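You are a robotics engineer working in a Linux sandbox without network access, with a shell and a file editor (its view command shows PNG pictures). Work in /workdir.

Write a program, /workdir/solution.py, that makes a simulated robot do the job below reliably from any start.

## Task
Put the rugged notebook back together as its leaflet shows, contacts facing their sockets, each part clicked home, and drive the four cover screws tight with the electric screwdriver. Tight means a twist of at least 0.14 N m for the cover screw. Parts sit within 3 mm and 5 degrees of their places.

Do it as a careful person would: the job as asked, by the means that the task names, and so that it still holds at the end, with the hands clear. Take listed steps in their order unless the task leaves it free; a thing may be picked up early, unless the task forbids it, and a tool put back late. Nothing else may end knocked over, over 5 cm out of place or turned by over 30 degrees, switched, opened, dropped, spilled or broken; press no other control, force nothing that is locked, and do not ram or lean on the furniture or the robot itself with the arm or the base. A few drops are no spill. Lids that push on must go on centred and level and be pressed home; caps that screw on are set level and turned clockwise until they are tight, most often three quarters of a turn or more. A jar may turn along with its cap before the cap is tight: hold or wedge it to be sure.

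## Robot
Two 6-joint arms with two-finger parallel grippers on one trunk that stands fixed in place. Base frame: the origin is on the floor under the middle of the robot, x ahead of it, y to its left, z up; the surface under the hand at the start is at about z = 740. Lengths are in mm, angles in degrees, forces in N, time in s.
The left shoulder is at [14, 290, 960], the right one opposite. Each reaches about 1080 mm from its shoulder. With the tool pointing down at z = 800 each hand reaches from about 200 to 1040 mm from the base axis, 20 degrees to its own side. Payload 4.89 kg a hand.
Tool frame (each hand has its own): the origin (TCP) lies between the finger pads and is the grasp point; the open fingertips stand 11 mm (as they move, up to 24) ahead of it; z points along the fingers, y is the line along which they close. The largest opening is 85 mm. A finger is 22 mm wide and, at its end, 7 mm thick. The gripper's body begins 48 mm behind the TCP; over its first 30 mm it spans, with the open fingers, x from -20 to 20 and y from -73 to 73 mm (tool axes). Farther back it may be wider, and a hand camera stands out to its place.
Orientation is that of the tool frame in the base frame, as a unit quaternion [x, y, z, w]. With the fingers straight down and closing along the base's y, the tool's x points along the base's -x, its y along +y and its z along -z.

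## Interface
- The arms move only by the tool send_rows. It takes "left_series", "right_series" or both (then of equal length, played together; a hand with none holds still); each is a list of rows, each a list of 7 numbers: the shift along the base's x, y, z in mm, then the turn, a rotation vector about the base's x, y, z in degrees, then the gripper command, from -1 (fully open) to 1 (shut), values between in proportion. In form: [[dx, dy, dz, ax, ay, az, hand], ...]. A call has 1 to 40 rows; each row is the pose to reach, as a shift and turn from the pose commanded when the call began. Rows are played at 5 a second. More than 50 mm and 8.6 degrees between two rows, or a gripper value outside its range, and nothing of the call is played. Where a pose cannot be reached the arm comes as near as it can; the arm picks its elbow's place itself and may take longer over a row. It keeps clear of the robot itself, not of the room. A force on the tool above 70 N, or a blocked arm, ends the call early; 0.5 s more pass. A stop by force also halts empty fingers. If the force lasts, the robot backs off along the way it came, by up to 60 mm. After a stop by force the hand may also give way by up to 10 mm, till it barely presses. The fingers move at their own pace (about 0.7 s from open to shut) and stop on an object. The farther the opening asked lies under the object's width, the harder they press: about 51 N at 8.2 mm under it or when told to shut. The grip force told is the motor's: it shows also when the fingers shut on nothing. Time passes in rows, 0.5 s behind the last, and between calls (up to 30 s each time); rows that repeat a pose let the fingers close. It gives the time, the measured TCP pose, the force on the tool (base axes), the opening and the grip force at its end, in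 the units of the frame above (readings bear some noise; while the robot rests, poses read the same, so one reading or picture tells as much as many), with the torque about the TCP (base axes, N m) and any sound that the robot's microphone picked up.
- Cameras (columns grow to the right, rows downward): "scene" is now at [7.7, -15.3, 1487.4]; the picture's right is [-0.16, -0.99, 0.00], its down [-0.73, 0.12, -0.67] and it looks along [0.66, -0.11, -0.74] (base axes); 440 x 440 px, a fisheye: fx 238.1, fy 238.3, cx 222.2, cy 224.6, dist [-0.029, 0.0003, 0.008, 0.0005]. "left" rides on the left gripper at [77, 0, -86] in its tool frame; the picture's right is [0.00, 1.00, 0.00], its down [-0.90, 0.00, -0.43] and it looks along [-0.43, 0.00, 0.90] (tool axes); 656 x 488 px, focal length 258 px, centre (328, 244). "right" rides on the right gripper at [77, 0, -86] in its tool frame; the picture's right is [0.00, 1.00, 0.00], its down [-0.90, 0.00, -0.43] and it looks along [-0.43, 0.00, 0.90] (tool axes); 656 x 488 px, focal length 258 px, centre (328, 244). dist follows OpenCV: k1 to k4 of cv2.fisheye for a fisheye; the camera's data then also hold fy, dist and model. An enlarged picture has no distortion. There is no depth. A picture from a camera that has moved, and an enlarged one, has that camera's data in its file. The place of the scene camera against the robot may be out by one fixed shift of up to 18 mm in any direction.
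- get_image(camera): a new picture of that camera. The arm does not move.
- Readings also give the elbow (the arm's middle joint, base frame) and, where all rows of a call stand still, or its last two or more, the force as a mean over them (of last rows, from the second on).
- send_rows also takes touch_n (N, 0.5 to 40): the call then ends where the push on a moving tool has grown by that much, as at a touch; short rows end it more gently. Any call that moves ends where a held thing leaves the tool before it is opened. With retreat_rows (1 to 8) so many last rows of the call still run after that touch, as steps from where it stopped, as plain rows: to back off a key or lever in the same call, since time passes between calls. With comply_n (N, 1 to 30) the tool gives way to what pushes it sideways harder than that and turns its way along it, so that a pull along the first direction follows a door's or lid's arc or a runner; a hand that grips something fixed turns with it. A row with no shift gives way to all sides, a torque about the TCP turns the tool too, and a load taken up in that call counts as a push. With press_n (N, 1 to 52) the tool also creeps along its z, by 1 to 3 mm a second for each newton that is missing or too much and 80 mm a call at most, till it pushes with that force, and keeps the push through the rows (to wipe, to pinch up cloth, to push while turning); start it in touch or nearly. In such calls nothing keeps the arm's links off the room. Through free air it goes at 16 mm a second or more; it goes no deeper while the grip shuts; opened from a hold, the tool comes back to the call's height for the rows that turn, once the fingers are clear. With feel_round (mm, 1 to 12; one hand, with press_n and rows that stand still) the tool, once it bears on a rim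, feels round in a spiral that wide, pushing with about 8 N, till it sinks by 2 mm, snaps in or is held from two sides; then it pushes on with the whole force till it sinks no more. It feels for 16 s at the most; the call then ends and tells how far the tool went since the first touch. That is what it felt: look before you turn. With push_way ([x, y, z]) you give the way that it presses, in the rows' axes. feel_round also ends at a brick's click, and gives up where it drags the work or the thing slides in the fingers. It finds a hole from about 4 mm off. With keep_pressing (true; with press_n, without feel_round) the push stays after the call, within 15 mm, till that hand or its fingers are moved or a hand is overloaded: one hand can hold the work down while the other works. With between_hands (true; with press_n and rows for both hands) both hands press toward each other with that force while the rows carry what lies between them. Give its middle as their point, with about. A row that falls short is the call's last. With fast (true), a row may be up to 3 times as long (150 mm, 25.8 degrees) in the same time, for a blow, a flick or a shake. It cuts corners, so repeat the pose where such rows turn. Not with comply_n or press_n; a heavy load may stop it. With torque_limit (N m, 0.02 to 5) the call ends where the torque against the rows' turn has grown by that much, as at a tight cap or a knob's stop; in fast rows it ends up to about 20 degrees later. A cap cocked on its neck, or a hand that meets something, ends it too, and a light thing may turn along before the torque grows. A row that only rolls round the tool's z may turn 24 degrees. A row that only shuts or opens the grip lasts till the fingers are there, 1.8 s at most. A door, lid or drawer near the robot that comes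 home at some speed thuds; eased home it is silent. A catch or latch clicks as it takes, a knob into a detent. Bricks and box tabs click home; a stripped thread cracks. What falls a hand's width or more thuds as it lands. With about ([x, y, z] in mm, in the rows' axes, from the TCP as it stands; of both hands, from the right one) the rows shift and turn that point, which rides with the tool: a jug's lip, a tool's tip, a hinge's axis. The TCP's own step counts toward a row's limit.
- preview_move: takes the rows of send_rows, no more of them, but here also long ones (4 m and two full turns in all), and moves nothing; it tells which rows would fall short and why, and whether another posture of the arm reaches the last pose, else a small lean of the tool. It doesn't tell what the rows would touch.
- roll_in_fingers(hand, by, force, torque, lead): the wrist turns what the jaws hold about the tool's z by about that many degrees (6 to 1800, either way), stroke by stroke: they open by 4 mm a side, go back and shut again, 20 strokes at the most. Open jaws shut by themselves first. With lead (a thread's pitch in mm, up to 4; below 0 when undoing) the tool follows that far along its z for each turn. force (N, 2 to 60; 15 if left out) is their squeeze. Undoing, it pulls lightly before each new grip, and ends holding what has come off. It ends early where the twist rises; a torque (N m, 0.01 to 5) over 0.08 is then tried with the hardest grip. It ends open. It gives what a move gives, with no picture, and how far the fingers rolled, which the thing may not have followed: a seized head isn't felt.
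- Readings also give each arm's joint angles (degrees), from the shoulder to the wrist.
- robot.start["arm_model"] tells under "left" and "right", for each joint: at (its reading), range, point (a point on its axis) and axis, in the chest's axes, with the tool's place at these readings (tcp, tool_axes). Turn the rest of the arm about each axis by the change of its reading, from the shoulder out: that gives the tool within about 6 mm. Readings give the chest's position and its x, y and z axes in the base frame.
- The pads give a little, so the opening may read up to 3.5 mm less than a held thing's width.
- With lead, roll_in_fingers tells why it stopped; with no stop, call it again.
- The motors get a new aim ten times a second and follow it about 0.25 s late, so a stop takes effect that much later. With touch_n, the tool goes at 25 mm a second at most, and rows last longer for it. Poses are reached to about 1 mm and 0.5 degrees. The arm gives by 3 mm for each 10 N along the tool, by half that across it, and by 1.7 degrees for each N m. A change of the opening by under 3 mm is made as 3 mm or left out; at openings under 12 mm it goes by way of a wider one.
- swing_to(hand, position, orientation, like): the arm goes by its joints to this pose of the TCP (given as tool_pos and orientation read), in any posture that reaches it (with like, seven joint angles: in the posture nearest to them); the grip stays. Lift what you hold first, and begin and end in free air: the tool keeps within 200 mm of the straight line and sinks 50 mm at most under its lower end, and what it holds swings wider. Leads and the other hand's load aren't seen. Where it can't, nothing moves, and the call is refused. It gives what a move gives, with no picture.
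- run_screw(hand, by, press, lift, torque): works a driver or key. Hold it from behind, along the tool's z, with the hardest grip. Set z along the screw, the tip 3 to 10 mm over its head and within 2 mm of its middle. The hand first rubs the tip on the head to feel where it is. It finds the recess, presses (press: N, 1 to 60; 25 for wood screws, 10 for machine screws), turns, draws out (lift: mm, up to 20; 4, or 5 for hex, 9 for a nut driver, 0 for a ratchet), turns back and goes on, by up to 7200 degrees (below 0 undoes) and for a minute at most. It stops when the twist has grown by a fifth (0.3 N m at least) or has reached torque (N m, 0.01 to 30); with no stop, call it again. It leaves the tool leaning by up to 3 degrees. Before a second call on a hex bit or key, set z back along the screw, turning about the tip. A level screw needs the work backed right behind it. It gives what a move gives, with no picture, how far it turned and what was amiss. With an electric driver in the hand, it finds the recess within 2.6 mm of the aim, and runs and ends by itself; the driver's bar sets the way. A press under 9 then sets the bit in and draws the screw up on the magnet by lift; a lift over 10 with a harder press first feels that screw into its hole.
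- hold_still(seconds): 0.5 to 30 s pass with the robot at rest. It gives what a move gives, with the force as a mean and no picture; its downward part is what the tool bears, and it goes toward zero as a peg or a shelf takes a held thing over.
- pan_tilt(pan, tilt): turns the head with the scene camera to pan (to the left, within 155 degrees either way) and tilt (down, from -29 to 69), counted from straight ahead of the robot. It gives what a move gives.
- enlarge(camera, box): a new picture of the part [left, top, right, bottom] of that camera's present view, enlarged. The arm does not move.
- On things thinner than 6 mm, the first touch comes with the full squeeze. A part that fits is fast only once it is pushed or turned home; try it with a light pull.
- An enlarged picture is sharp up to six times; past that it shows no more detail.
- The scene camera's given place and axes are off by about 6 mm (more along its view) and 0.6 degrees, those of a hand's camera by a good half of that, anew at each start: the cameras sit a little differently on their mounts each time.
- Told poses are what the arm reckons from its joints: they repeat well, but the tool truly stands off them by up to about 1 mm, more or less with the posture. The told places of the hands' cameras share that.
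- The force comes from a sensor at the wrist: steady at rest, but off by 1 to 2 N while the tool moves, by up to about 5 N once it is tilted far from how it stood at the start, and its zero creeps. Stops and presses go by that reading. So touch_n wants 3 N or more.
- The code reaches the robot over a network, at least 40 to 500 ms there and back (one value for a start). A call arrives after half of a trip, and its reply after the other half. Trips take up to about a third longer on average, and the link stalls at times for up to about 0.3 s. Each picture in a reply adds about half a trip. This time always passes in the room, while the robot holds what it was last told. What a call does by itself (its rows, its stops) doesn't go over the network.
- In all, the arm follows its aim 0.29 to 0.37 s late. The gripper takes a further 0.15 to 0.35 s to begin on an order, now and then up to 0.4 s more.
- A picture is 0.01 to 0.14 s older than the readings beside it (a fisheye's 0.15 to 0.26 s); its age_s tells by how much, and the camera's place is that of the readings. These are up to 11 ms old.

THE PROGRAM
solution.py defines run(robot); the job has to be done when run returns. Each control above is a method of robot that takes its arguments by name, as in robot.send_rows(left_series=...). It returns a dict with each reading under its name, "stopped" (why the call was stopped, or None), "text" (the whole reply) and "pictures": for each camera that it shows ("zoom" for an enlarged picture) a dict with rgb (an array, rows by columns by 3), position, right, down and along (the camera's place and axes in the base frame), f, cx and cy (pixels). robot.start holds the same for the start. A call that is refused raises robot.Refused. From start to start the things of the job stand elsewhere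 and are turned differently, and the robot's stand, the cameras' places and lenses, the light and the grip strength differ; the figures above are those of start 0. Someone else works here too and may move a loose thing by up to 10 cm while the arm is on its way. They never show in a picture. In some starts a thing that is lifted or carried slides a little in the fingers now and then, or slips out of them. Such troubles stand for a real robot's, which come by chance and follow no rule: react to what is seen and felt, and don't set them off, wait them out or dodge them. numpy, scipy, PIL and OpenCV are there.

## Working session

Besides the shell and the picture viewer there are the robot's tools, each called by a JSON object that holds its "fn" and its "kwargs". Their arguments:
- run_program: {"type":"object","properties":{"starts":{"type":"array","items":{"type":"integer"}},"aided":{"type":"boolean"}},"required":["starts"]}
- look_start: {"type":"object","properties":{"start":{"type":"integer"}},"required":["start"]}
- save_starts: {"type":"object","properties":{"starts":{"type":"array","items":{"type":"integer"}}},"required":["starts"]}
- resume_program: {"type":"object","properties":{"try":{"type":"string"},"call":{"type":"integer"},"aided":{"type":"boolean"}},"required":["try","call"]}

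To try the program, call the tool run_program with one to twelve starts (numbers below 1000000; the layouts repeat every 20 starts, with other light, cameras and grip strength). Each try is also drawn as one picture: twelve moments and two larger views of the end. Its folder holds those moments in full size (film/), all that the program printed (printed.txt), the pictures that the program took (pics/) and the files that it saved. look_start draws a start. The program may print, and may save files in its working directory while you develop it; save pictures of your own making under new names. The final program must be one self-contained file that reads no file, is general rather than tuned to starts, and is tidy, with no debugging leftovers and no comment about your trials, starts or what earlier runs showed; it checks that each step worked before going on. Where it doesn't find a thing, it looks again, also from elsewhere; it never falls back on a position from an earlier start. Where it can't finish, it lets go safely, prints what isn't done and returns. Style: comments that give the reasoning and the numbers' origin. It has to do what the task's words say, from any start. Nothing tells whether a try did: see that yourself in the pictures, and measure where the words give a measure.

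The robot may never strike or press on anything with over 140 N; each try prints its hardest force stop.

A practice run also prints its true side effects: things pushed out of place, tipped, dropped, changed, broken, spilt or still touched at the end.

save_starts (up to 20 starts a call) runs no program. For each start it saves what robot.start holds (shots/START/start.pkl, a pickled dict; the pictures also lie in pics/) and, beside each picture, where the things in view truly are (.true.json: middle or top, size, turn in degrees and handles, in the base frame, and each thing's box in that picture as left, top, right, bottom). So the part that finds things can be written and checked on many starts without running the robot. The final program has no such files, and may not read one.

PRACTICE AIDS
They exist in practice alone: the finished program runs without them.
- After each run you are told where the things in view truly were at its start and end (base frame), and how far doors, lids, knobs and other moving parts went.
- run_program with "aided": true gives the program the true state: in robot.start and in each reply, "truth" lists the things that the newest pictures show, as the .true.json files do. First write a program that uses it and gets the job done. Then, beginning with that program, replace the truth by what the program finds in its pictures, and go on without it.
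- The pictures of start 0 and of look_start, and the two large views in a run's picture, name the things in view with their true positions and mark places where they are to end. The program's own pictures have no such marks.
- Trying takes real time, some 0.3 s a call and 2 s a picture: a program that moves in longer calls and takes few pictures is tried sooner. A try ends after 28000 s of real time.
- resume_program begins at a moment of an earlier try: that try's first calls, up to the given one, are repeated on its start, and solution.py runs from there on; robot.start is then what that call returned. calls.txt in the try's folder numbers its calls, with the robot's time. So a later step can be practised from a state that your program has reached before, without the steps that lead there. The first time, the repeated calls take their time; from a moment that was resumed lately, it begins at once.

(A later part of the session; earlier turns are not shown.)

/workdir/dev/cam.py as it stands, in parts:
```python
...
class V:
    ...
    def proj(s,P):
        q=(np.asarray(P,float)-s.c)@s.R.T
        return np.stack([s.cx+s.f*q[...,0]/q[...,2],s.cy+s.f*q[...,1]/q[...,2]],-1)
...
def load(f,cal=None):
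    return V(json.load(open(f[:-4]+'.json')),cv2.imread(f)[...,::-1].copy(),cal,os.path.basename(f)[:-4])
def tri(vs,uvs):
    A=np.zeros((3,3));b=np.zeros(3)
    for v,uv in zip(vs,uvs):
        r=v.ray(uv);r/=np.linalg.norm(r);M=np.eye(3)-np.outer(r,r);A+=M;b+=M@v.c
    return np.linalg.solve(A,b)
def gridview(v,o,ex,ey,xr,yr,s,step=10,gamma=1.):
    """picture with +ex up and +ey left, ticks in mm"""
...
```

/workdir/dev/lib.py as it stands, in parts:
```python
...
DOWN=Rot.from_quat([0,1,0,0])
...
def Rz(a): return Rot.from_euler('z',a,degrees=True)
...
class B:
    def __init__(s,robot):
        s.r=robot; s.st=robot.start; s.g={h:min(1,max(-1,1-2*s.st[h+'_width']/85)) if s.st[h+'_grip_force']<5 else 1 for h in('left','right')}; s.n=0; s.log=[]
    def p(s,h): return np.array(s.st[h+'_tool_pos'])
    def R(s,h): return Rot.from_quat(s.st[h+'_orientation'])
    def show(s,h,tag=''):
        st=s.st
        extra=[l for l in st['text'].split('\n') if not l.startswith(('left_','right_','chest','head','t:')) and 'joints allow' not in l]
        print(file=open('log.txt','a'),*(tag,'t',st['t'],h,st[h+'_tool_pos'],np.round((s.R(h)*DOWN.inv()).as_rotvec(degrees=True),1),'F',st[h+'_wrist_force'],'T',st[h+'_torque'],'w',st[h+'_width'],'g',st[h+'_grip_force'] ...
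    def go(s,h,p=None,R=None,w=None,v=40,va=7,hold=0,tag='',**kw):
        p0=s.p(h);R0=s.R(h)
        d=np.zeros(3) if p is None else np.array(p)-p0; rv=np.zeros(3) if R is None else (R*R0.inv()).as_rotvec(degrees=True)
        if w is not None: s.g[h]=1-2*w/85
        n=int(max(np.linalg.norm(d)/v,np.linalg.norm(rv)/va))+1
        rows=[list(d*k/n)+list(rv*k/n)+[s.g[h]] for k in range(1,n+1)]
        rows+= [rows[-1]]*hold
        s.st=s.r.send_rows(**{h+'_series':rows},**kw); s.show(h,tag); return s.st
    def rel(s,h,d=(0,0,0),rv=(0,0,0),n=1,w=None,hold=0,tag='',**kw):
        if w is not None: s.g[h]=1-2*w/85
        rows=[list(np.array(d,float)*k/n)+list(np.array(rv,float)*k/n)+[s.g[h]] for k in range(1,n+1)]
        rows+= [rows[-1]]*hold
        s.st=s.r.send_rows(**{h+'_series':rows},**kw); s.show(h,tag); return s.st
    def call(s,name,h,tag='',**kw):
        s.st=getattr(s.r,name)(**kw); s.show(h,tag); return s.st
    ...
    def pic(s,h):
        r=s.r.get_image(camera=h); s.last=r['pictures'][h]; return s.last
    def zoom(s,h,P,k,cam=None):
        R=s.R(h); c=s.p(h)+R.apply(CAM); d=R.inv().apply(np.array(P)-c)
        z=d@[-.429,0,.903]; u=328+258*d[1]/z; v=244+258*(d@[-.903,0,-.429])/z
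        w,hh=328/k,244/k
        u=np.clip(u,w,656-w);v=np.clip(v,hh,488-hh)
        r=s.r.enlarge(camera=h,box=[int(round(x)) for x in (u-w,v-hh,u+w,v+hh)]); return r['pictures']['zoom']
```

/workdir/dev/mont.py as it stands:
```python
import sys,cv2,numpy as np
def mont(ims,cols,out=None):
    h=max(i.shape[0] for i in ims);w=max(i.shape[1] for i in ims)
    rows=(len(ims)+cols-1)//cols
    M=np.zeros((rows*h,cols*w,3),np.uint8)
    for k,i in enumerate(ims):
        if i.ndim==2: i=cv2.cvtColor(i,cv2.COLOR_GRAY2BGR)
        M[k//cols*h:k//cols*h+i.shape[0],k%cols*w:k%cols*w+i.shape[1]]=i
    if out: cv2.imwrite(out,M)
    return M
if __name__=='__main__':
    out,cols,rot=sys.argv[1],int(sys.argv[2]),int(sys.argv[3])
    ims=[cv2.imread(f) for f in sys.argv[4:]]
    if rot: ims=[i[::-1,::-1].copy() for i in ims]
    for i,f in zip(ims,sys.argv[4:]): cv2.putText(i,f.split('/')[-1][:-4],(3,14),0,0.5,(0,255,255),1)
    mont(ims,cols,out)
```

View /tmp/a.png

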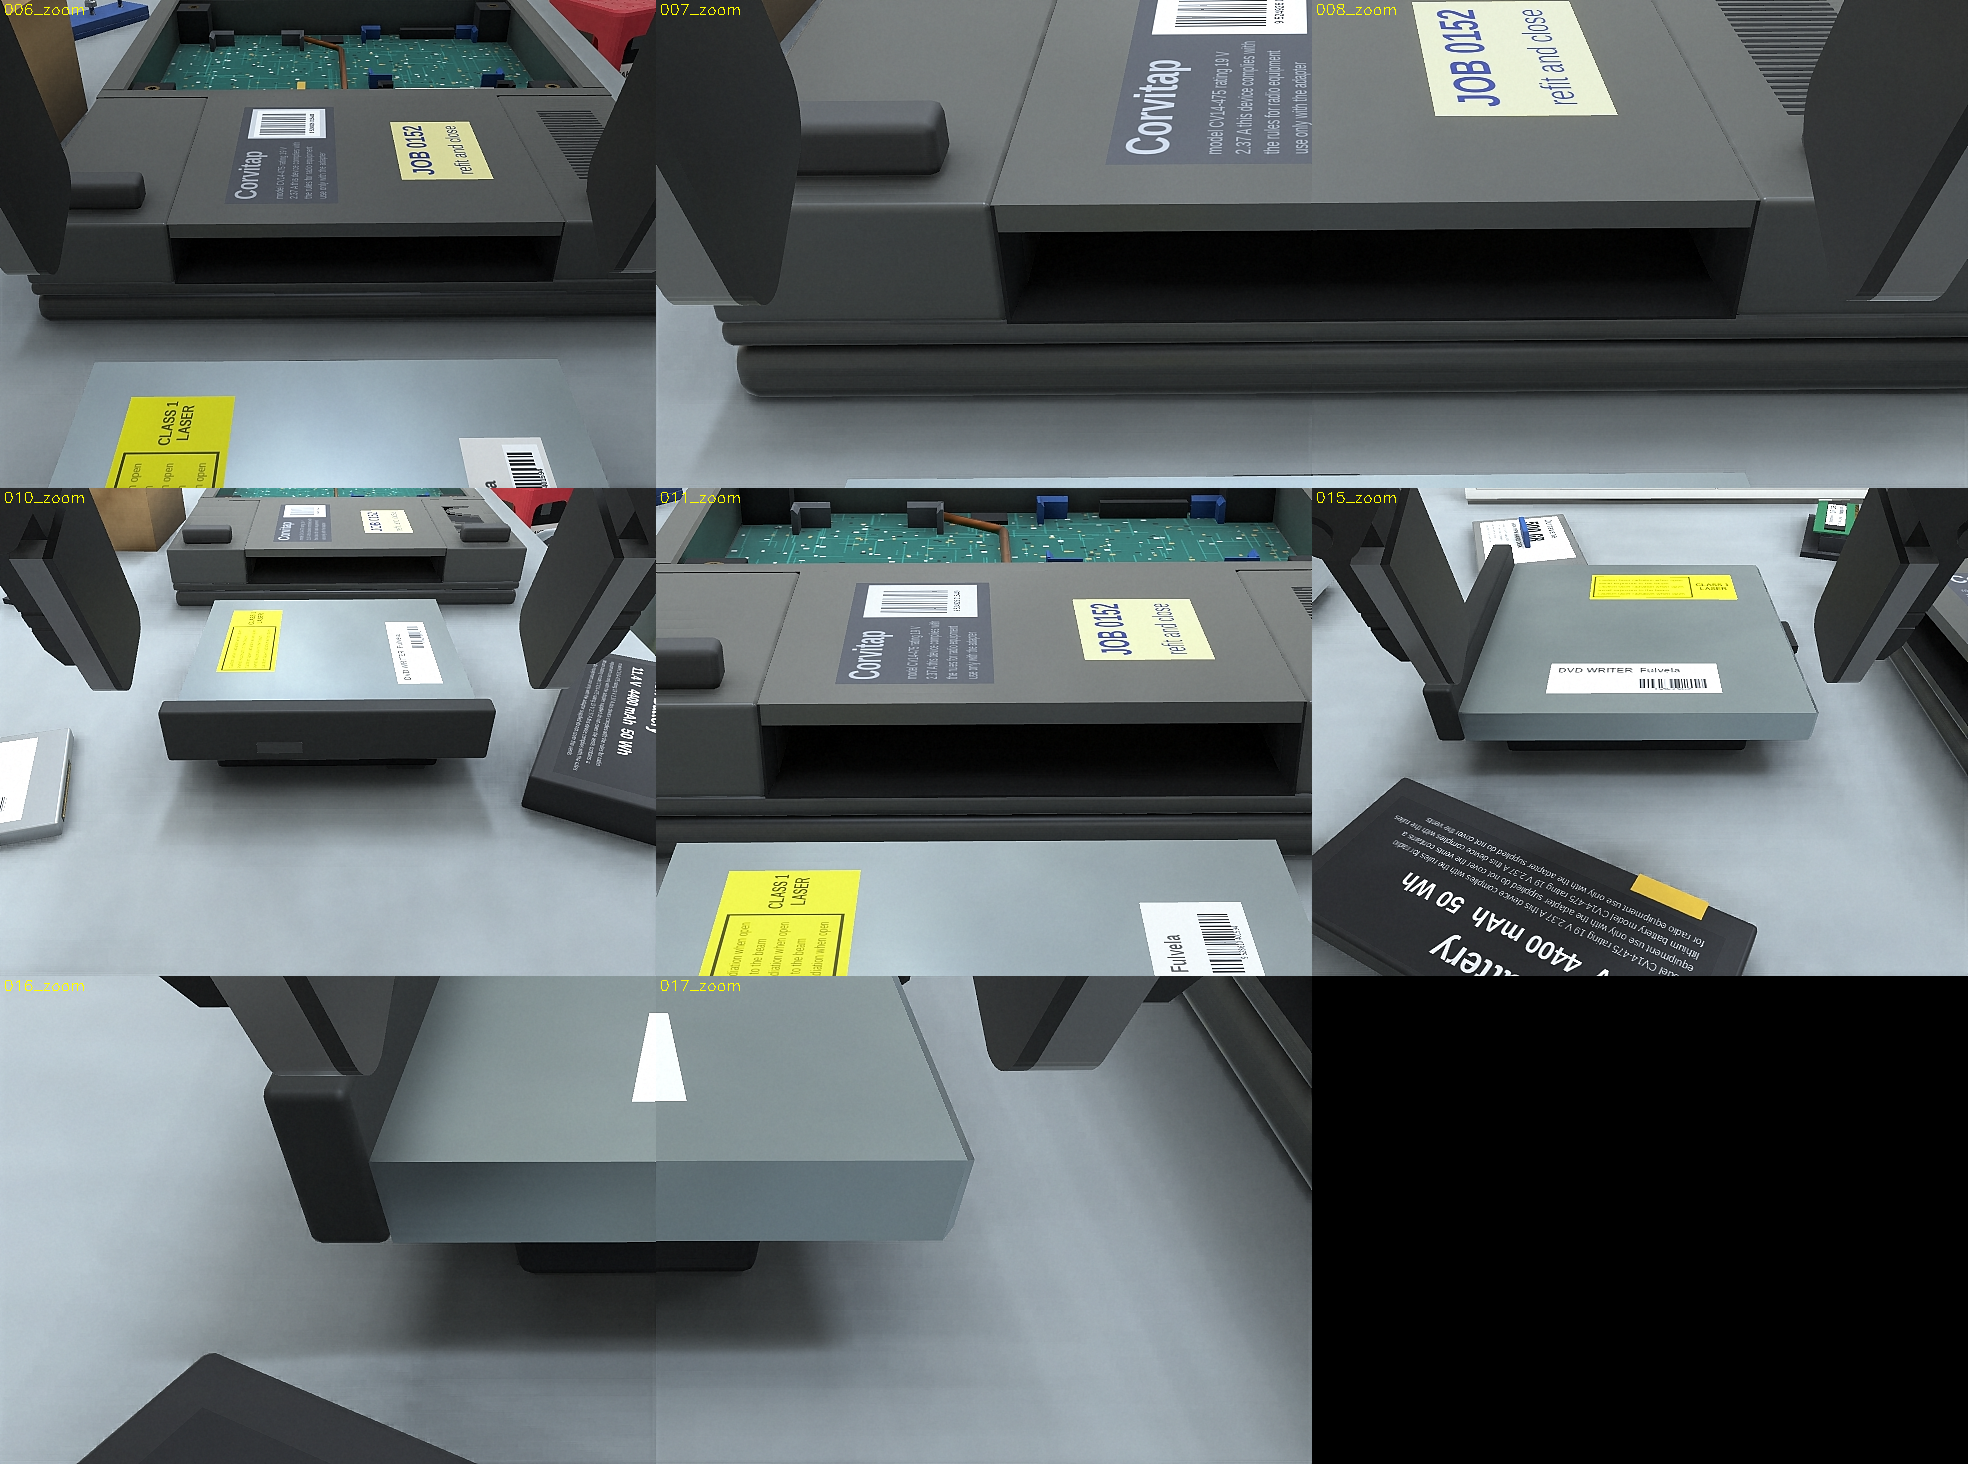

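View /tmp/b.png

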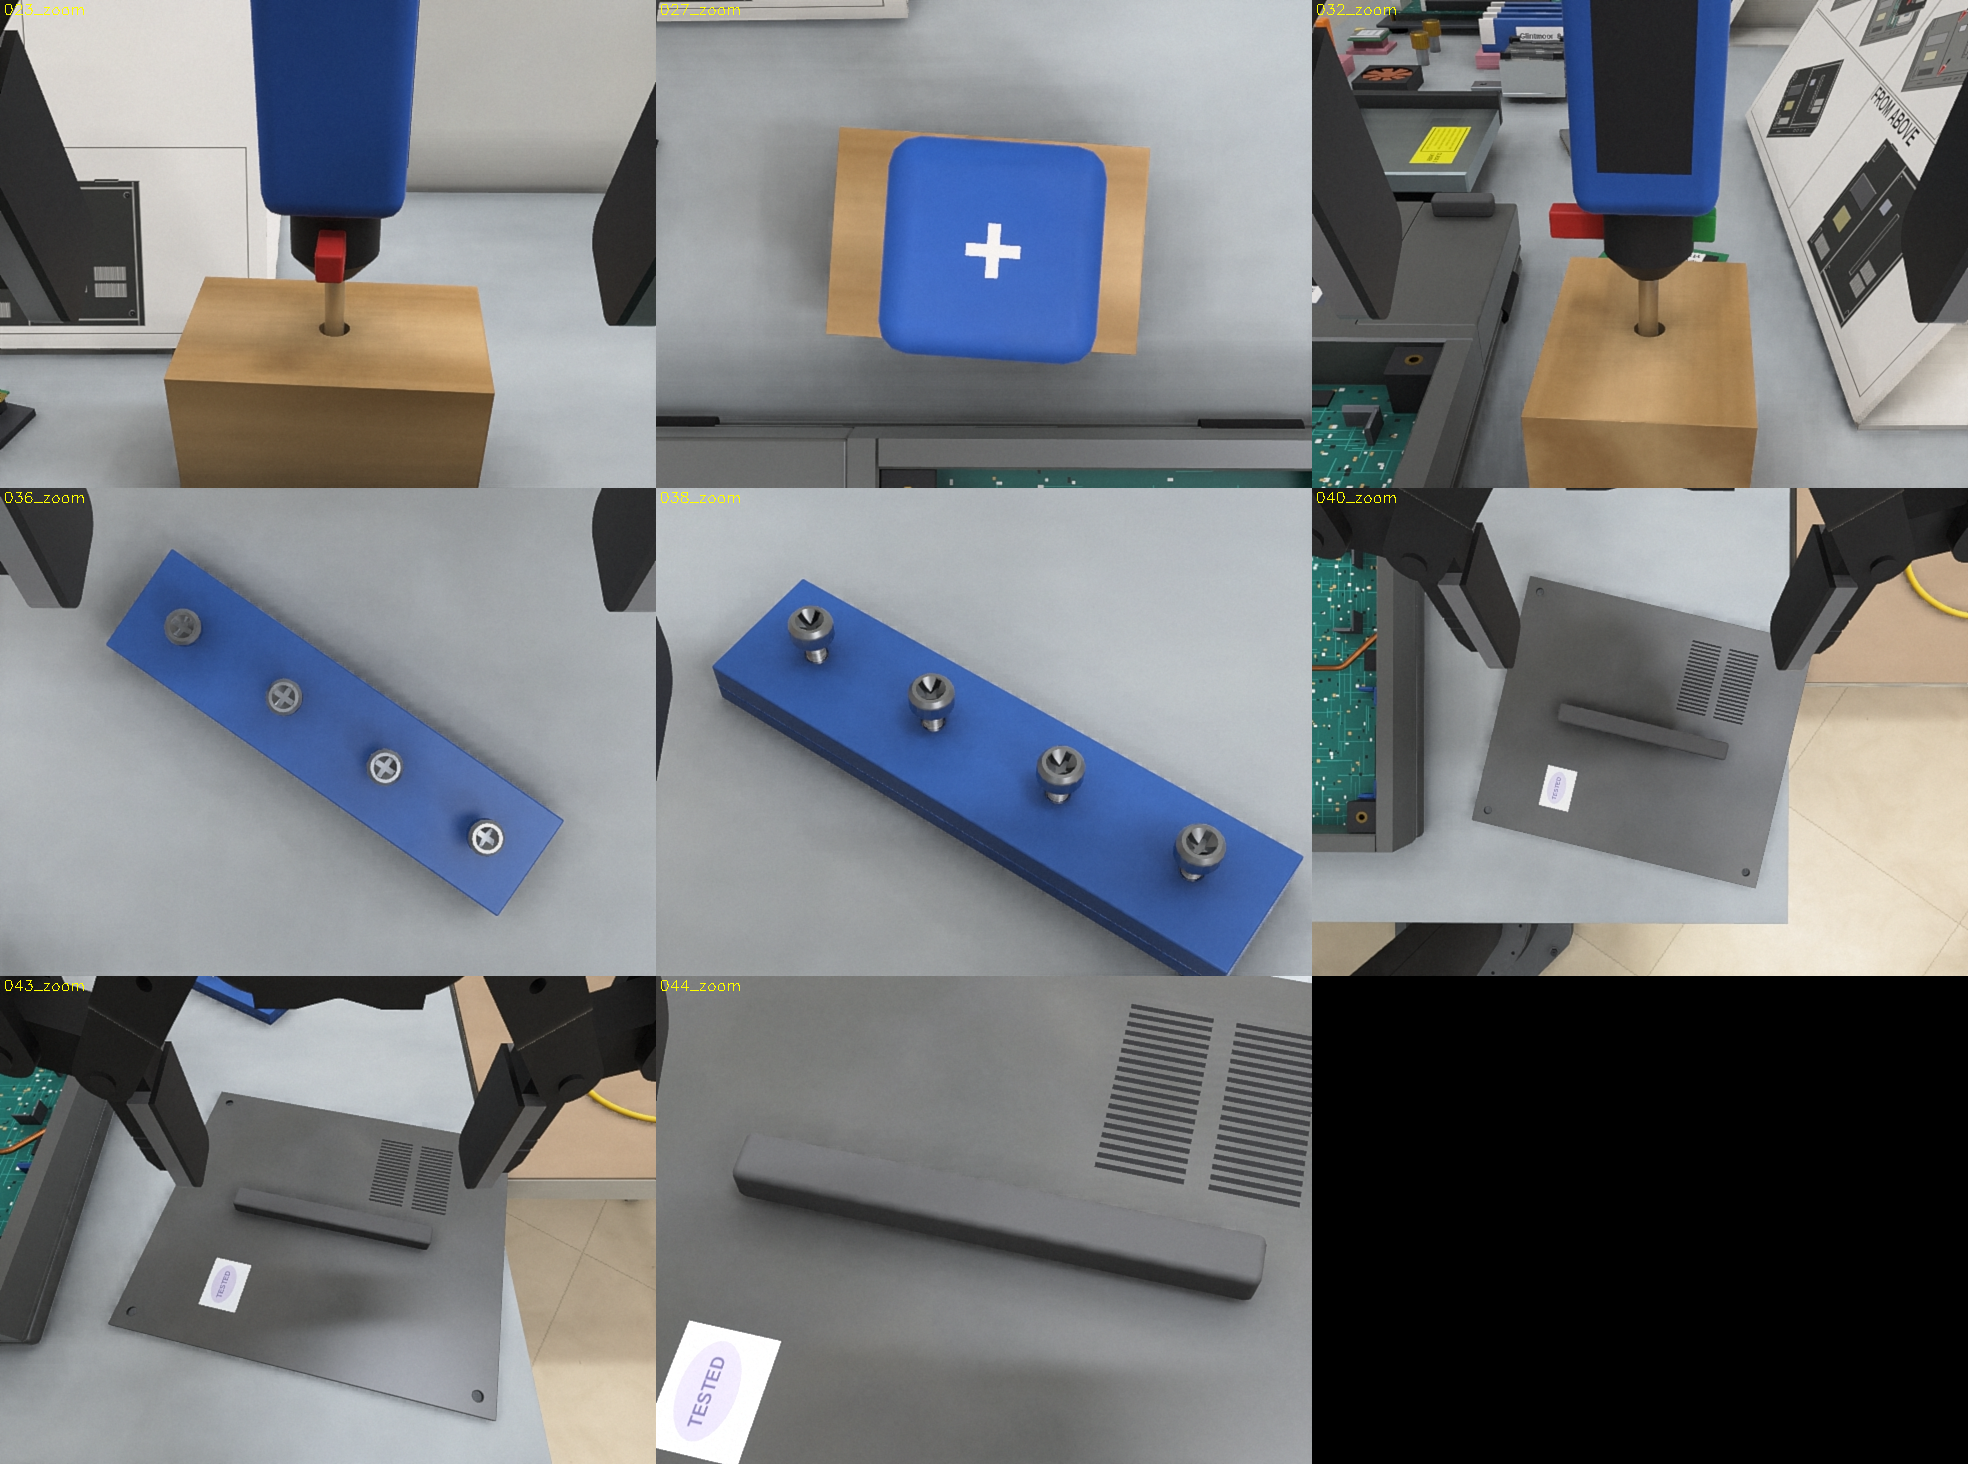

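```bash
cd /workdir; cat > /tmp/g.py <<'E'
import sys; sys.path.insert(0,'/workdir/dev')
from cam import *
from mont import mont
cl=np.array([4.012,-0.694,-3.998,-0.206,1.05,-0.383,-0.094]); cr=np.array([1.774,0.303,-8.475,-0.236,-0.087,0.353,0])
L=lambda k,r='007',c=cl:load(f'runs/{r}_start3/pics/{k:03d}_zoom.png',c)
N=np.array([490,-70,0.])
a=gridview(L(7),N+[0,170,0],[0,0,1],[1,0,0],(738,796),(30,110),8,5,.45)
b=gridview(L(8),N+[0,170,0],[0,0,1],[1,0,0],(738,796),(-80,0),8,5,.45)
c=gridview(L(16),[505-63,232,0],[0,0,1],[0,1,0],(738,796),(10,90),8,5,.6)
d=gridview(L(17),[505-63,232,0],[0,0,1],[0,1,0],(738,796),(-90,-10),8,5,.6)
e=gridview(L(42,'005'),[505,232,772],[1,0,0],[0,1,0],(-75,75),(-85,85),3.7,10,.8)
f=gridview(L(40,'007',cr),[448,-401,743],Rot.from_euler('z',77,degrees=True).apply([1,0,0]),Rot.from_euler('z',77,degrees=True).apply([0,1,0]),(-120,120),(-120,120),2.5,10,.8)
cv2.imwrite('/tmp/a.png',np.vstack([mont([a,b,c,d],2),cv2.copyMakeBorder(mont([e,f],2),0,0,0,1280-2*629,0)]))
def pt(*a):
    vs=[L(k,r,c) for k,r,c,u,w in a]; P=tri(vs,[(655-u,487-w) for k,r,c,u,w in a])
    return (P).round(1).tolist(),[float(np.round(np.linalg.norm(v.proj(P)-(655-x[3],487-x[4])),1)) for v,x in zip(vs,a)]
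print('drive front near top corner',pt((17,'007',cl,973-656,1160-976),(42,'005',cl,1143-656,1369-976),(45,'005',cl,1827-1312,1345-976)))
print('slot top far',pt((7,'007',cl,992-656,204),(11,'007',cl,757-656,705-488),(25,'005',cl,129,214)))
print('slot bottom far',pt((7,'007',cl,1009-656,323),(11,'007',cl,765-656,798-488),(25,'005',cl,138,260)))
print('slot lip far',pt((7,'007',cl,997-656,232),(11,'007',cl,761-656,726-488),(25,'005',cl,132,226)))
print('hole',pt((23,'007',cr,334,329),(32,'007',cr,1649-1312,329)))
E
python3 /tmp/g.py
```

```text
drive front near top corner ([441.8, 166.9, 771.8], [2.2, 0.7, 1.4])
slot top far ([557.4, 101.2, 779.5], [2.8, 3.2, 1.2])
slot bottom far ([557.9, 100.0, 756.3], [1.0, 4.0, 3.2])
slot lip far ([557.0, 102.2, 774.9], [2.8, 3.9, 1.6])
hole ([683.1, -80.4, 811.1], [0.4, 0.4])
```

View /tmp/a.png

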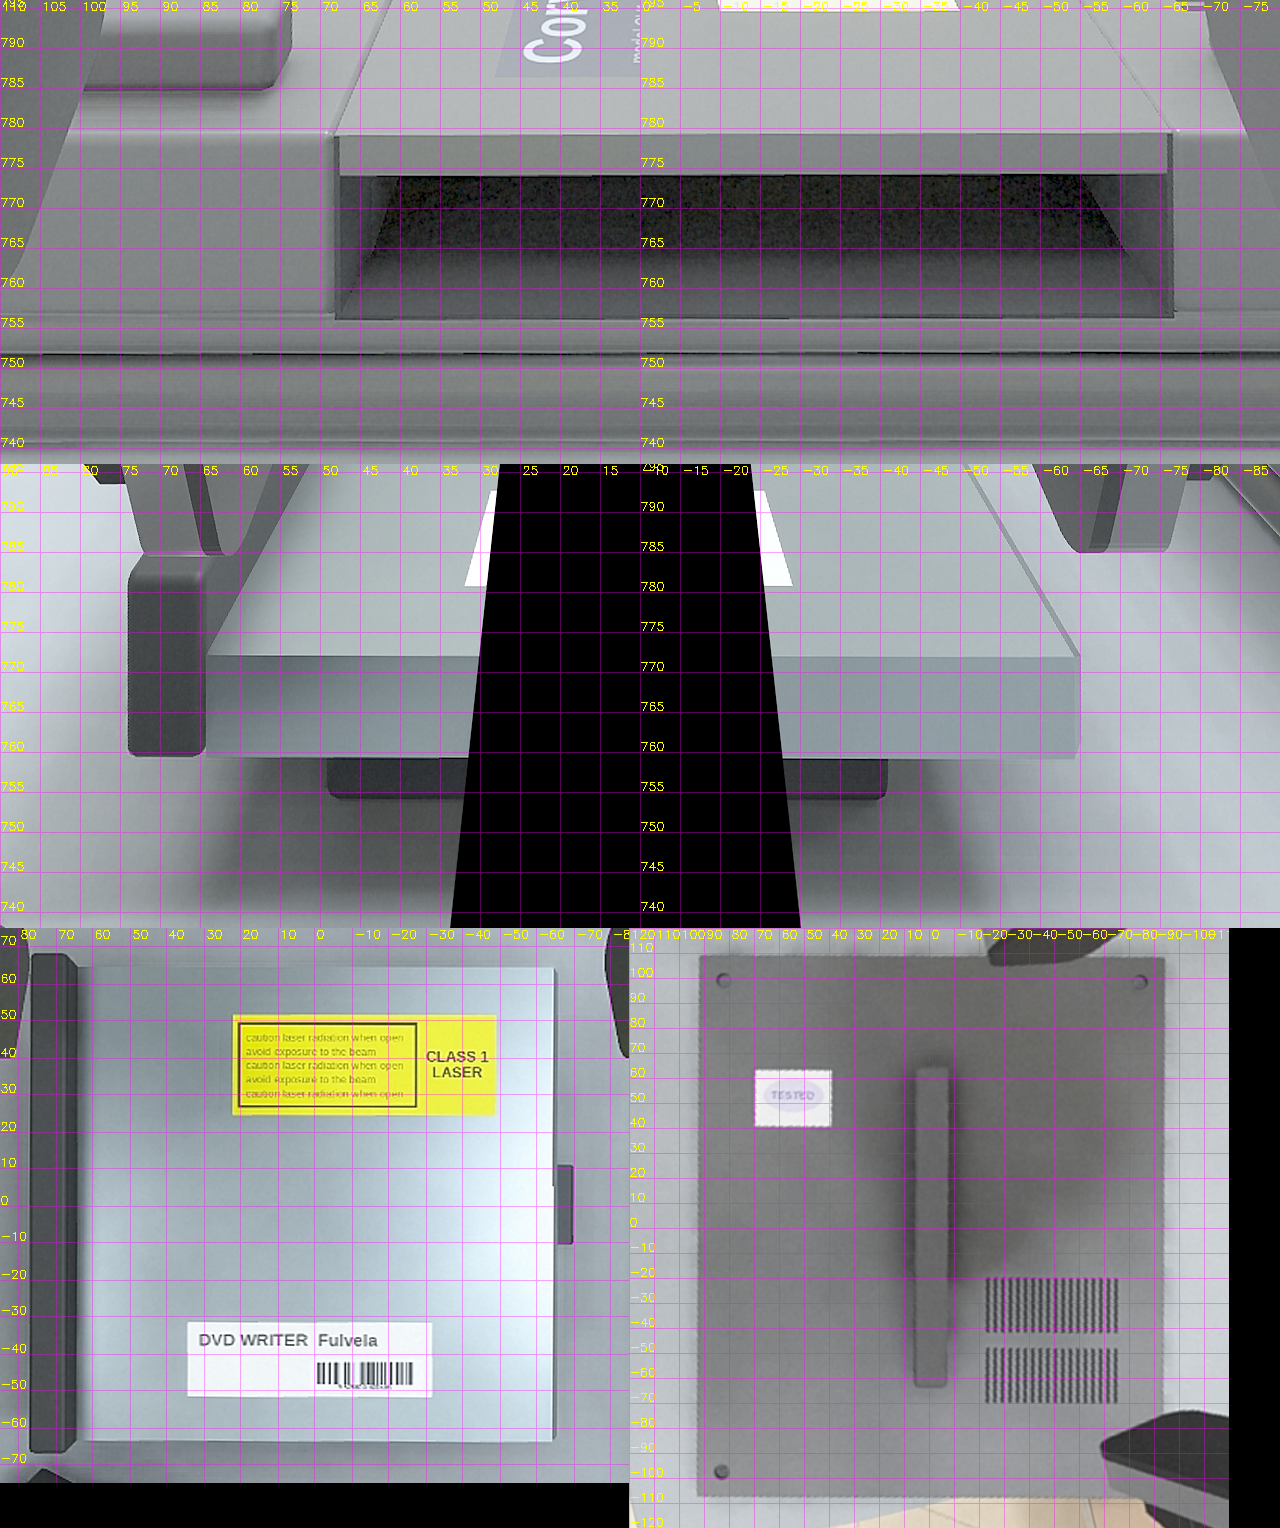

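```bash
cd /workdir; cat > solution.py <<'E'
import sys; sys.path.insert(0,'/workdir/dev')
from lib import *
def run(robot):
    b=B(robot); h='left'
    N=np.array([490,-70,0.])
    b.go('right',[500,-450,1050],DOWN)
    b.go(h,[490,40,850],DOWN)
    for w in (85,62,40,30,20,10,0):
        b.go(h,[490,40,812],DOWN,w=w,hold=5)
        b.rel(h,[0,0,-25],n=20,touch_n=3,tag=f'touch {w}')
        b.call('hold_still',h,seconds=.5)
    # white bar
    b.go(h,[490,40,830],DOWN)
    b.go(h,N+[-52,-8,830],DOWN,w=30,hold=4)
    b.go(h,N+[-52,-8,795],DOWN)
    b.rel(h,[0,0,-25],n=20,touch_n=3,tag=f'bar')
    b.pic(h)
    b.go(h,N+[-52,-8,800],DOWN,w=0,hold=4)
    b.rel(h,[0,0,-25],n=20,touch_n=3,tag=f'platform')
    b.go(h,N+[-52,-8,850],DOWN)
    b.go(h,N+[-52,-90,850],DOWN)
    b.go(h,N+[-52,-90,795],DOWN)
    b.rel(h,[0,0,-25],n=20,touch_n=3,tag=f'board')
    b.go(h,N+[-52,-90,870],DOWN)
E
```

```text
(no output)
```

{"fn": "run_program", "kwargs": {"starts": [3], "aided": true}}

```text
start 3: the program ran to its end; ended at 66 s after 35 calls; force stops 0; side effects: none; picture: runs/008_start3/film.png
truly, at the start (base frame, mm): short memory module middle [691.0, 83.0, 756.0], turned -108.0 degrees; tabbed hard disk middle [667.0, 307.0, 749.0], turned -165.0 degrees; flat battery pack middle [371.0, 268.0, 748.0], turned 63.0 degrees; modular optical drive middle [505.0, 232.0, 771.0], turned 180.0 degrees; vented base cover middle [448.0, -401.0, 747.0], turned -13.0 degrees; cover screw middle [716.0, -270.0, 752.0], turned -124.0 degrees; cover screw middle [699.0, -295.0, 752.0], turned -124.0 degrees; cover screw middle [682.0, -320.0, 752.0], turned -124.0 degrees; cover screw middle [665.0, -345.0, 752.0], turned -124.0 degrees; electric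 cross screwdriver middle [682.0, -81.0, 899.0], turned -94.0 degrees; way bar (green end pushed in: it drives in; red: o middle [677.0, -81.0, 848.0], slid to 5.0 (shut -5.0, open 5.0); foam rib middle [691.0, 83.0, 747.0], turned -108.0 degrees; rugged notebook middle [490.0, -70.0, 765.0], turned -90.0 degrees; electric cross screwdriver shaft middle [682.0, -81.0, 795.0], turned to 0.0 degrees (shut 0.0, open 360.0); blue screw stand middle [690.0, -308.0, 745.0], turned -124.0 degrees; tool block middle [683.0, -81.0, 775.0], turned -94.0 degrees
truly, at the end (base frame, mm): short memory module middle [691.0, 83.0, 756.0], turned -108.0 degrees; tabbed hard disk middle [667.0, 307.0, 749.0], turned -165.0 degrees; flat battery pack middle [371.0, 268.0, 748.0], turned 63.0 degrees; modular optical drive middle [505.0, 232.0, 771.0], turned 180.0 degrees; vented base cover middle [448.0, -401.0, 747.0], turned -13.0 degrees; rugged notebook middle [490.0, -70.0, 765.0], turned -90.0 degrees; way bar (green end pushed in: it drives in; red: o middle [677.0, -81.0, 848.0], slid to 5.0 (shut -5.0, open 5.0); electric cross screwdriver middle [682.0, -81.0, 899.0], turned -94.0 degrees; electric cross screwdriver shaft middle [682.0, -81.0, 795.0], turned to 0.0 degrees (shut 0.0, open 360.0); tool block middle [683.0, -81.0, 775.0], turned -94.0 degrees; blue screw stand middle [690.0, -308.0, 745.0], turned -124.0 degrees; foam rib middle [691.0, 83.0, 747.0], turned -108.0 degrees; yellow power lead middle [590.0, -655.0, 743.0]; yellow power plug middle [695.0, -595.0, 745.0], turned -90.0 degrees; yellow power plug middle [695.0, -715.0, 745.0], turned -90.0 degrees
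truly, parts that move: way bar (green end pushed in: it drives in; red: o slides from -5 (shut) to 5 (open) mm: 5 at the start, 5 to 5 on the way, 5 at the end; electric cross screwdriver shaft turns from 0 (shut) to 360 (open) degrees: 0 at the start, 0 to 0 on the way, 0 at the end
```

```bash
cd /workdir; d=$(ls -d runs/*/ | tail -1); grep -A1 -E '^(touch|bar|plat|board)' $d/log.txt | cut -c1-260
```

```text
touch 85 t 9.5 left [489.9, 40.1, 791.0] [0. 0. 0.] F [0.5, -0.6, 0.3] T [0.1, 0.04, 0.0] w 85.1 g 0.0 | stopped in row 19 (left hand): the force on the tool changed by as much as was asked; the commanded pose now lies on the row's line, as far along as the to
 t 10.6 left [489.9, 40.1, 791.0] [-0.1  0.   0. ] F [0.2, -0.5, -0.1] T [0.09, 0.06, 0.0] w 85.1 g 0.1 | None []
--
touch 62 t 15.8 left [489.5, 40.2, 798.4] [-0.1  0.   0. ] F [-0.1, -0.9, 0.6] T [0.12, -0.02, 0.0] w 62.3 g 0.1 | stopped in row 13 (left hand): the force on the tool changed by as much as was asked; the commanded pose now lies on the row's line, as far along
 t 16.9 left [489.6, 40.2, 798.4] [-0.1  0.   0. ] F [0.0, -0.8, 0.3] T [0.11, 0.0, 0.02] w 62.3 g 0.1 | None []
--
touch 40 t 21.5 left [490.7, 40.2, 802.4] [-0.1  0.   0. ] F [0.6, 0.1, -0.1] T [-0.01, 0.05, 0.0] w 40.3 g 0.1 | stopped in row 10 (left hand): the force on the tool changed by as much as was asked; the commanded pose now lies on the row's line, as far along 
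 t 22.6 left [490.7, 40.1, 802.5] [-0.1  0.   0. ] F [0.5, 0.1, -0.3] T [-0.02, 0.08, 0.0] w 40.3 g 0.0 | None []
--
touch 30 t 27.1 left [489.4, 40.1, 803.5] [-0.1  0.   0. ] F [0.4, -0.6, 0.4] T [0.09, 0.02, 0.0] w 30.4 g 0.1 | stopped in row 10 (left hand): the force on the tool changed by as much as was asked; the commanded pose now lies on the row's line, as far along a
 t 28.2 left [489.4, 40.0, 803.5] [-0.1  0.   0. ] F [0.0, -0.6, -0.1] T [0.1, 0.0, 0.01] w 30.4 g 0.0 | None []
--
touch 20 t 32.6 left [490.5, 40.3, 804.2] [-0.1  0.   0. ] F [0.0, -0.8, 0.4] T [0.12, -0.01, -0.02] w 20.5 g 0.2 | stopped in row 9 (left hand): the force on the tool changed by as much as was asked; the commanded pose now lies on the row's line, as far along
 t 33.7 left [490.5, 40.2, 804.2] [-0.1  0.   0. ] F [-0.1, -0.7, 0.0] T [0.09, -0.01, -0.01] w 20.5 g 0.1 | None []
--
touch 10 t 38.0 left [489.5, 40.0, 804.2] [0.3 0.  0. ] F [-0.3, 0.1, 0.6] T [0.01, -0.03, 0.01] w 10.3 g 0.0 | stopped in row 8 (left hand): the force on the tool changed by as much as was asked; the commanded pose now lies on the row's line, as far along as 
 t 39.1 left [489.5, 40.0, 804.2] [0.3 0.  0. ] F [-0.3, 0.0, 0.5] T [0.02, -0.03, 0.0] w 10.3 g 0.1 | None []
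--
touch 0 t 43.5 left [490.7, 39.9, 803.9] [-0.1  0.   0. ] F [0.4, -0.2, 0.0] T [0.03, 0.02, 0.0] w 0.0 g 36.7 | stopped in row 9 (left hand): the force on the tool changed by as much as was asked; the commanded pose now lies on the row's line, as far along as 
 t 44.6 left [490.7, 39.9, 803.9] [-0.1  0.   0. ] F [0.4, -0.1, -0.1] T [0.02, 0.06, 0.0] w 0.0 g 36.3 | None []
--
bar t 52.5 left [437.8, -78.3, 780.3] [0.2 0.  0. ] F [0.6, -0.8, 0.2] T [0.11, 0.08, 0.0] w 30.0 g 0.1 | stopped in row 15 (left hand): the force on the tool changed by as much as was asked; the commanded pose now lies on the row's line, as far along as the t
 t 54.4 left [437.9, -78.0, 799.8] [-0.3  0.   0. ] F [0.2, -0.3, -1.1] T [0.04, 0.04, -0.01] w 0.0 g 40.5 | None []
platform t 57.5 left [438.5, -78.3, 787.7] [-0.3  0.   0. ] F [0.2, -1.0, 0.4] T [0.11, -0.02, 0.0] w 0.0 g 40.3 | stopped in row 12 (left hand): the force on the tool changed by as much as was asked; the commanded pose now lies on the row's line, as far along
 t 58.6 left [437.6, -77.4, 850.3] [0.2 0.  0. ] F [0.1, 0.9, -0.5] T [-0.12, 0.01, -0.01] w 0.0 g 40.0 | None []
--
board t 64.5 left [437.9, -160.4, 780.8] [-0.1  0.   0. ] F [-0.3, -1.0, 0.4] T [0.13, -0.05, 0.01] w 0.0 g 40.0 | stopped in row 14 (left hand): the force on the tool changed by as much as was asked; the commanded pose now lies on the row's line, as far along
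 t 65.9 left [437.9, -159.5, 869.3] [-0.2  0.   0. ] F [-0.1, -0.6, -0.3] T [0.1, -0.04, -0.02] w 0.0 g 40.4 | None []
```

```bash
cd /workdir; python3 - <<'E'
s=open('dev/lib.py').read()
s=s.replace("s.n=0; s.log=[]","s.n=0; s.log=[]; s.C={}")
s=s.replace("""        p0=s.p(h);R0=s.R(h)
""","""        p0,R0=s.C.get(h) or (s.p(h),s.R(h))
""")
s=s.replace("""        rows+= [rows[-1]]*hold
        s.st=s.r.send_rows(**{h+'_series':rows},**kw); s.show(h,tag); return s.st
    def rel""","""        rows+= [rows[-1]]*hold
        s.st=s.r.send_rows(**{h+'_series':rows},**kw)
        s.C[h]=None if s.st['stopped'] or kw else (p0+d,Rot.from_rotvec(rv,degrees=True)*R0)
        if s.C[h]: tag+=' e'+str(np.round(s.p(h)-s.C[h][0],1))
        s.show(h,tag); return s.st
    def rel""")
s=s.replace("""        s.st=s.r.send_rows(**{h+'_series':rows},**kw); s.show(h,tag); return s.st
    def call(s,name,h,tag='',**kw):
""","""        s.C[h]=None
        s.st=s.r.send_rows(**{h+'_series':rows},**kw); s.show(h,tag); return s.st
    def call(s,name,h,tag='',**kw):
        s.C[h]=None
""")
s=s.replace("'|',st['stopped'],extra","'|',(st['stopped'] or '')[:60],[e for e in extra if not e.startswith('stopped')] or ''")
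s=s.replace("np.round((s.R(h)*DOWN.inv()).as_rotvec(degrees=True),1)","np.round((s.R(h)*DOWN.inv()).as_euler('xyz',degrees=True),1).tolist()")
s=s.replace("def show(s,h,tag=''):","def truth(s,name,pic):\n        pass\n    def show(s,h,tag=''):")
open('dev/lib.py','w').write(s)
E
cat > solution.py <<'E'
import sys; sys.path.insert(0,'/workdir/dev')
from lib import *
def tr(b,h,name):
    r=b.r.get_image(camera=h)
    print([ (t['centre'],t['yaw'],t['tilt'],t['foot_top_z']) for t in r['truth'] if name in t['name']],file=open('log.txt','a'))
def run(robot):
    b=B(robot); h='left'
    N=np.array([490,-70,0.])
    b.go('right',[500,-450,1050],DOWN)
    for name,P,d,psi,seat,w,wo,zg,dz,ztop in (('memory',[691,83],-18,0,[-52,-8],30,44,750+23.7,10,768),('disk',[667,307],-75,90,[-50,-95],5,20,751+24,17,776),('battery',[371,268],153,-90,[56,-65],54,68,745+20,17,774)):
        R1=Rz(d+psi)*DOWN; R2=Rz(psi)*DOWN; S=N[:2]+seat
        b.go(h,[*P,860],R1,w=wo)
        b.go(h,[*P,zg],R1,v=20,hold=2)
        b.go(h,w=max(0,w-5),hold=4,tag='grip '+name)
        b.go(h,[*P,860],R1,v=20)
        b.go(h,[*S,860],R2,hold=2); tr(b,h,name)
        b.go(h,[*S,zg+dz+14],R2,v=20,hold=2); b.zoom(h,[*S,765],2)
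        b.rel(h,[0,0,-20],n=20,touch_n=4,tag='touch')
        tr(b,h,name)
        for f in (8,15,25):
            b.rel(h,n=6,press_n=f,tag=f'press {f}')
            if 'click' in b.st['text']: break
        b.go(h,w=w+8,hold=4)
        b.go(h,[*S,860],R2,v=20); tr(b,h,name)
E
```

```text
(no output)
```

{"fn": "run_program", "kwargs": {"starts": [3], "aided": true}}

```text
start 3: the program ran to its end; ended at 87 s after 49 calls; force stops 0; side effects: none; picture: runs/009_start3/film.png
truly, at the start (base frame, mm): short memory module middle [691.0, 83.0, 756.0], turned -108.0 degrees; tabbed hard disk middle [667.0, 307.0, 749.0], turned -165.0 degrees; flat battery pack middle [371.0, 268.0, 748.0], turned 63.0 degrees; modular optical drive middle [505.0, 232.0, 771.0], turned 180.0 degrees; vented base cover middle [448.0, -401.0, 747.0], turned -13.0 degrees; cover screw middle [716.0, -270.0, 752.0], turned -124.0 degrees; cover screw middle [699.0, -295.0, 752.0], turned -124.0 degrees; cover screw middle [682.0, -320.0, 752.0], turned -124.0 degrees; cover screw middle [665.0, -345.0, 752.0], turned -124.0 degrees; electric cross screwdriver middle [682.0, -81.0, 899.0], turned -94.0 degrees; way bar (green end pushed in: it drives in; red: o middle [677.0, -81.0, 848.0], slid to 5.0 (shut -5.0, open 5.0); foam rib middle [691.0, 83.0, 747.0], turned -108.0 degrees; rugged notebook middle [490.0, -70.0, 765.0], turned -90.0 degrees; electric cross screwdriver shaft middle [682.0, -81.0, 795.0], turned to 0.0 degrees (shut 0.0, open 360.0); blue screw stand middle [690.0, -308.0, 745.0], turned -124.0 degrees; tool block middle [683.0, -81.0, 775.0], turned -94.0 degrees
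truly, at the end (base frame, mm): short memory module middle [438.0, -78.0, 767.0], turned -90.0 degrees; tabbed hard disk middle [440.0, -166.0, 768.0], turned -90.0 degrees; flat battery pack middle [546.0, -133.0, 770.0], turned -90.0 degrees; modular optical drive middle [505.0, 232.0, 771.0], turned 180.0 degrees; vented base cover middle [448.0, -401.0, 747.0], turned -13.0 degrees; rugged notebook middle [490.0, -70.0, 765.0], turned -90.0 degrees; way bar (green end pushed in: it drives in; red: o middle [677.0, -81.0, 848.0], slid to 5.0 (shut -5.0, open 5.0); electric cross screwdriver shaft middle [682.0, -81.0, 795.0], turned to 0.0 degrees (shut 0.0, open 360.0); electric cross screwdriver middle [682.0, -81.0, 899.0], turned -94.0 degrees; tool block middle [683.0, -81.0, 775.0], turned -94.0 degrees; blue screw stand middle [690.0, -308.0, 745.0], turned -124.0 degrees; foam rib middle [691.0, 83.0, 747.0], turned -108.0 degrees; yellow power lead middle [590.0, -655.0, 743.0]; yellow power plug middle [695.0, -595.0, 745.0], turned -90.0 degrees; leaflet middle [864.0, 163.0, 873.0], turned -89.0 degrees; yellow power plug middle [695.0, -715.0, 745.0], turned -90.0 degrees
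truly, parts that move: way bar (green end pushed in: it drives in; red: o slides from -5 (shut) to 5 (open) mm: 5 at the start, 5 to 5 on the way, 5 at the end; electric cross screwdriver shaft turns from 0 (shut) to 360 (open) degrees: 0 at the start, 0 to 0 on the way, 0 at the end
```

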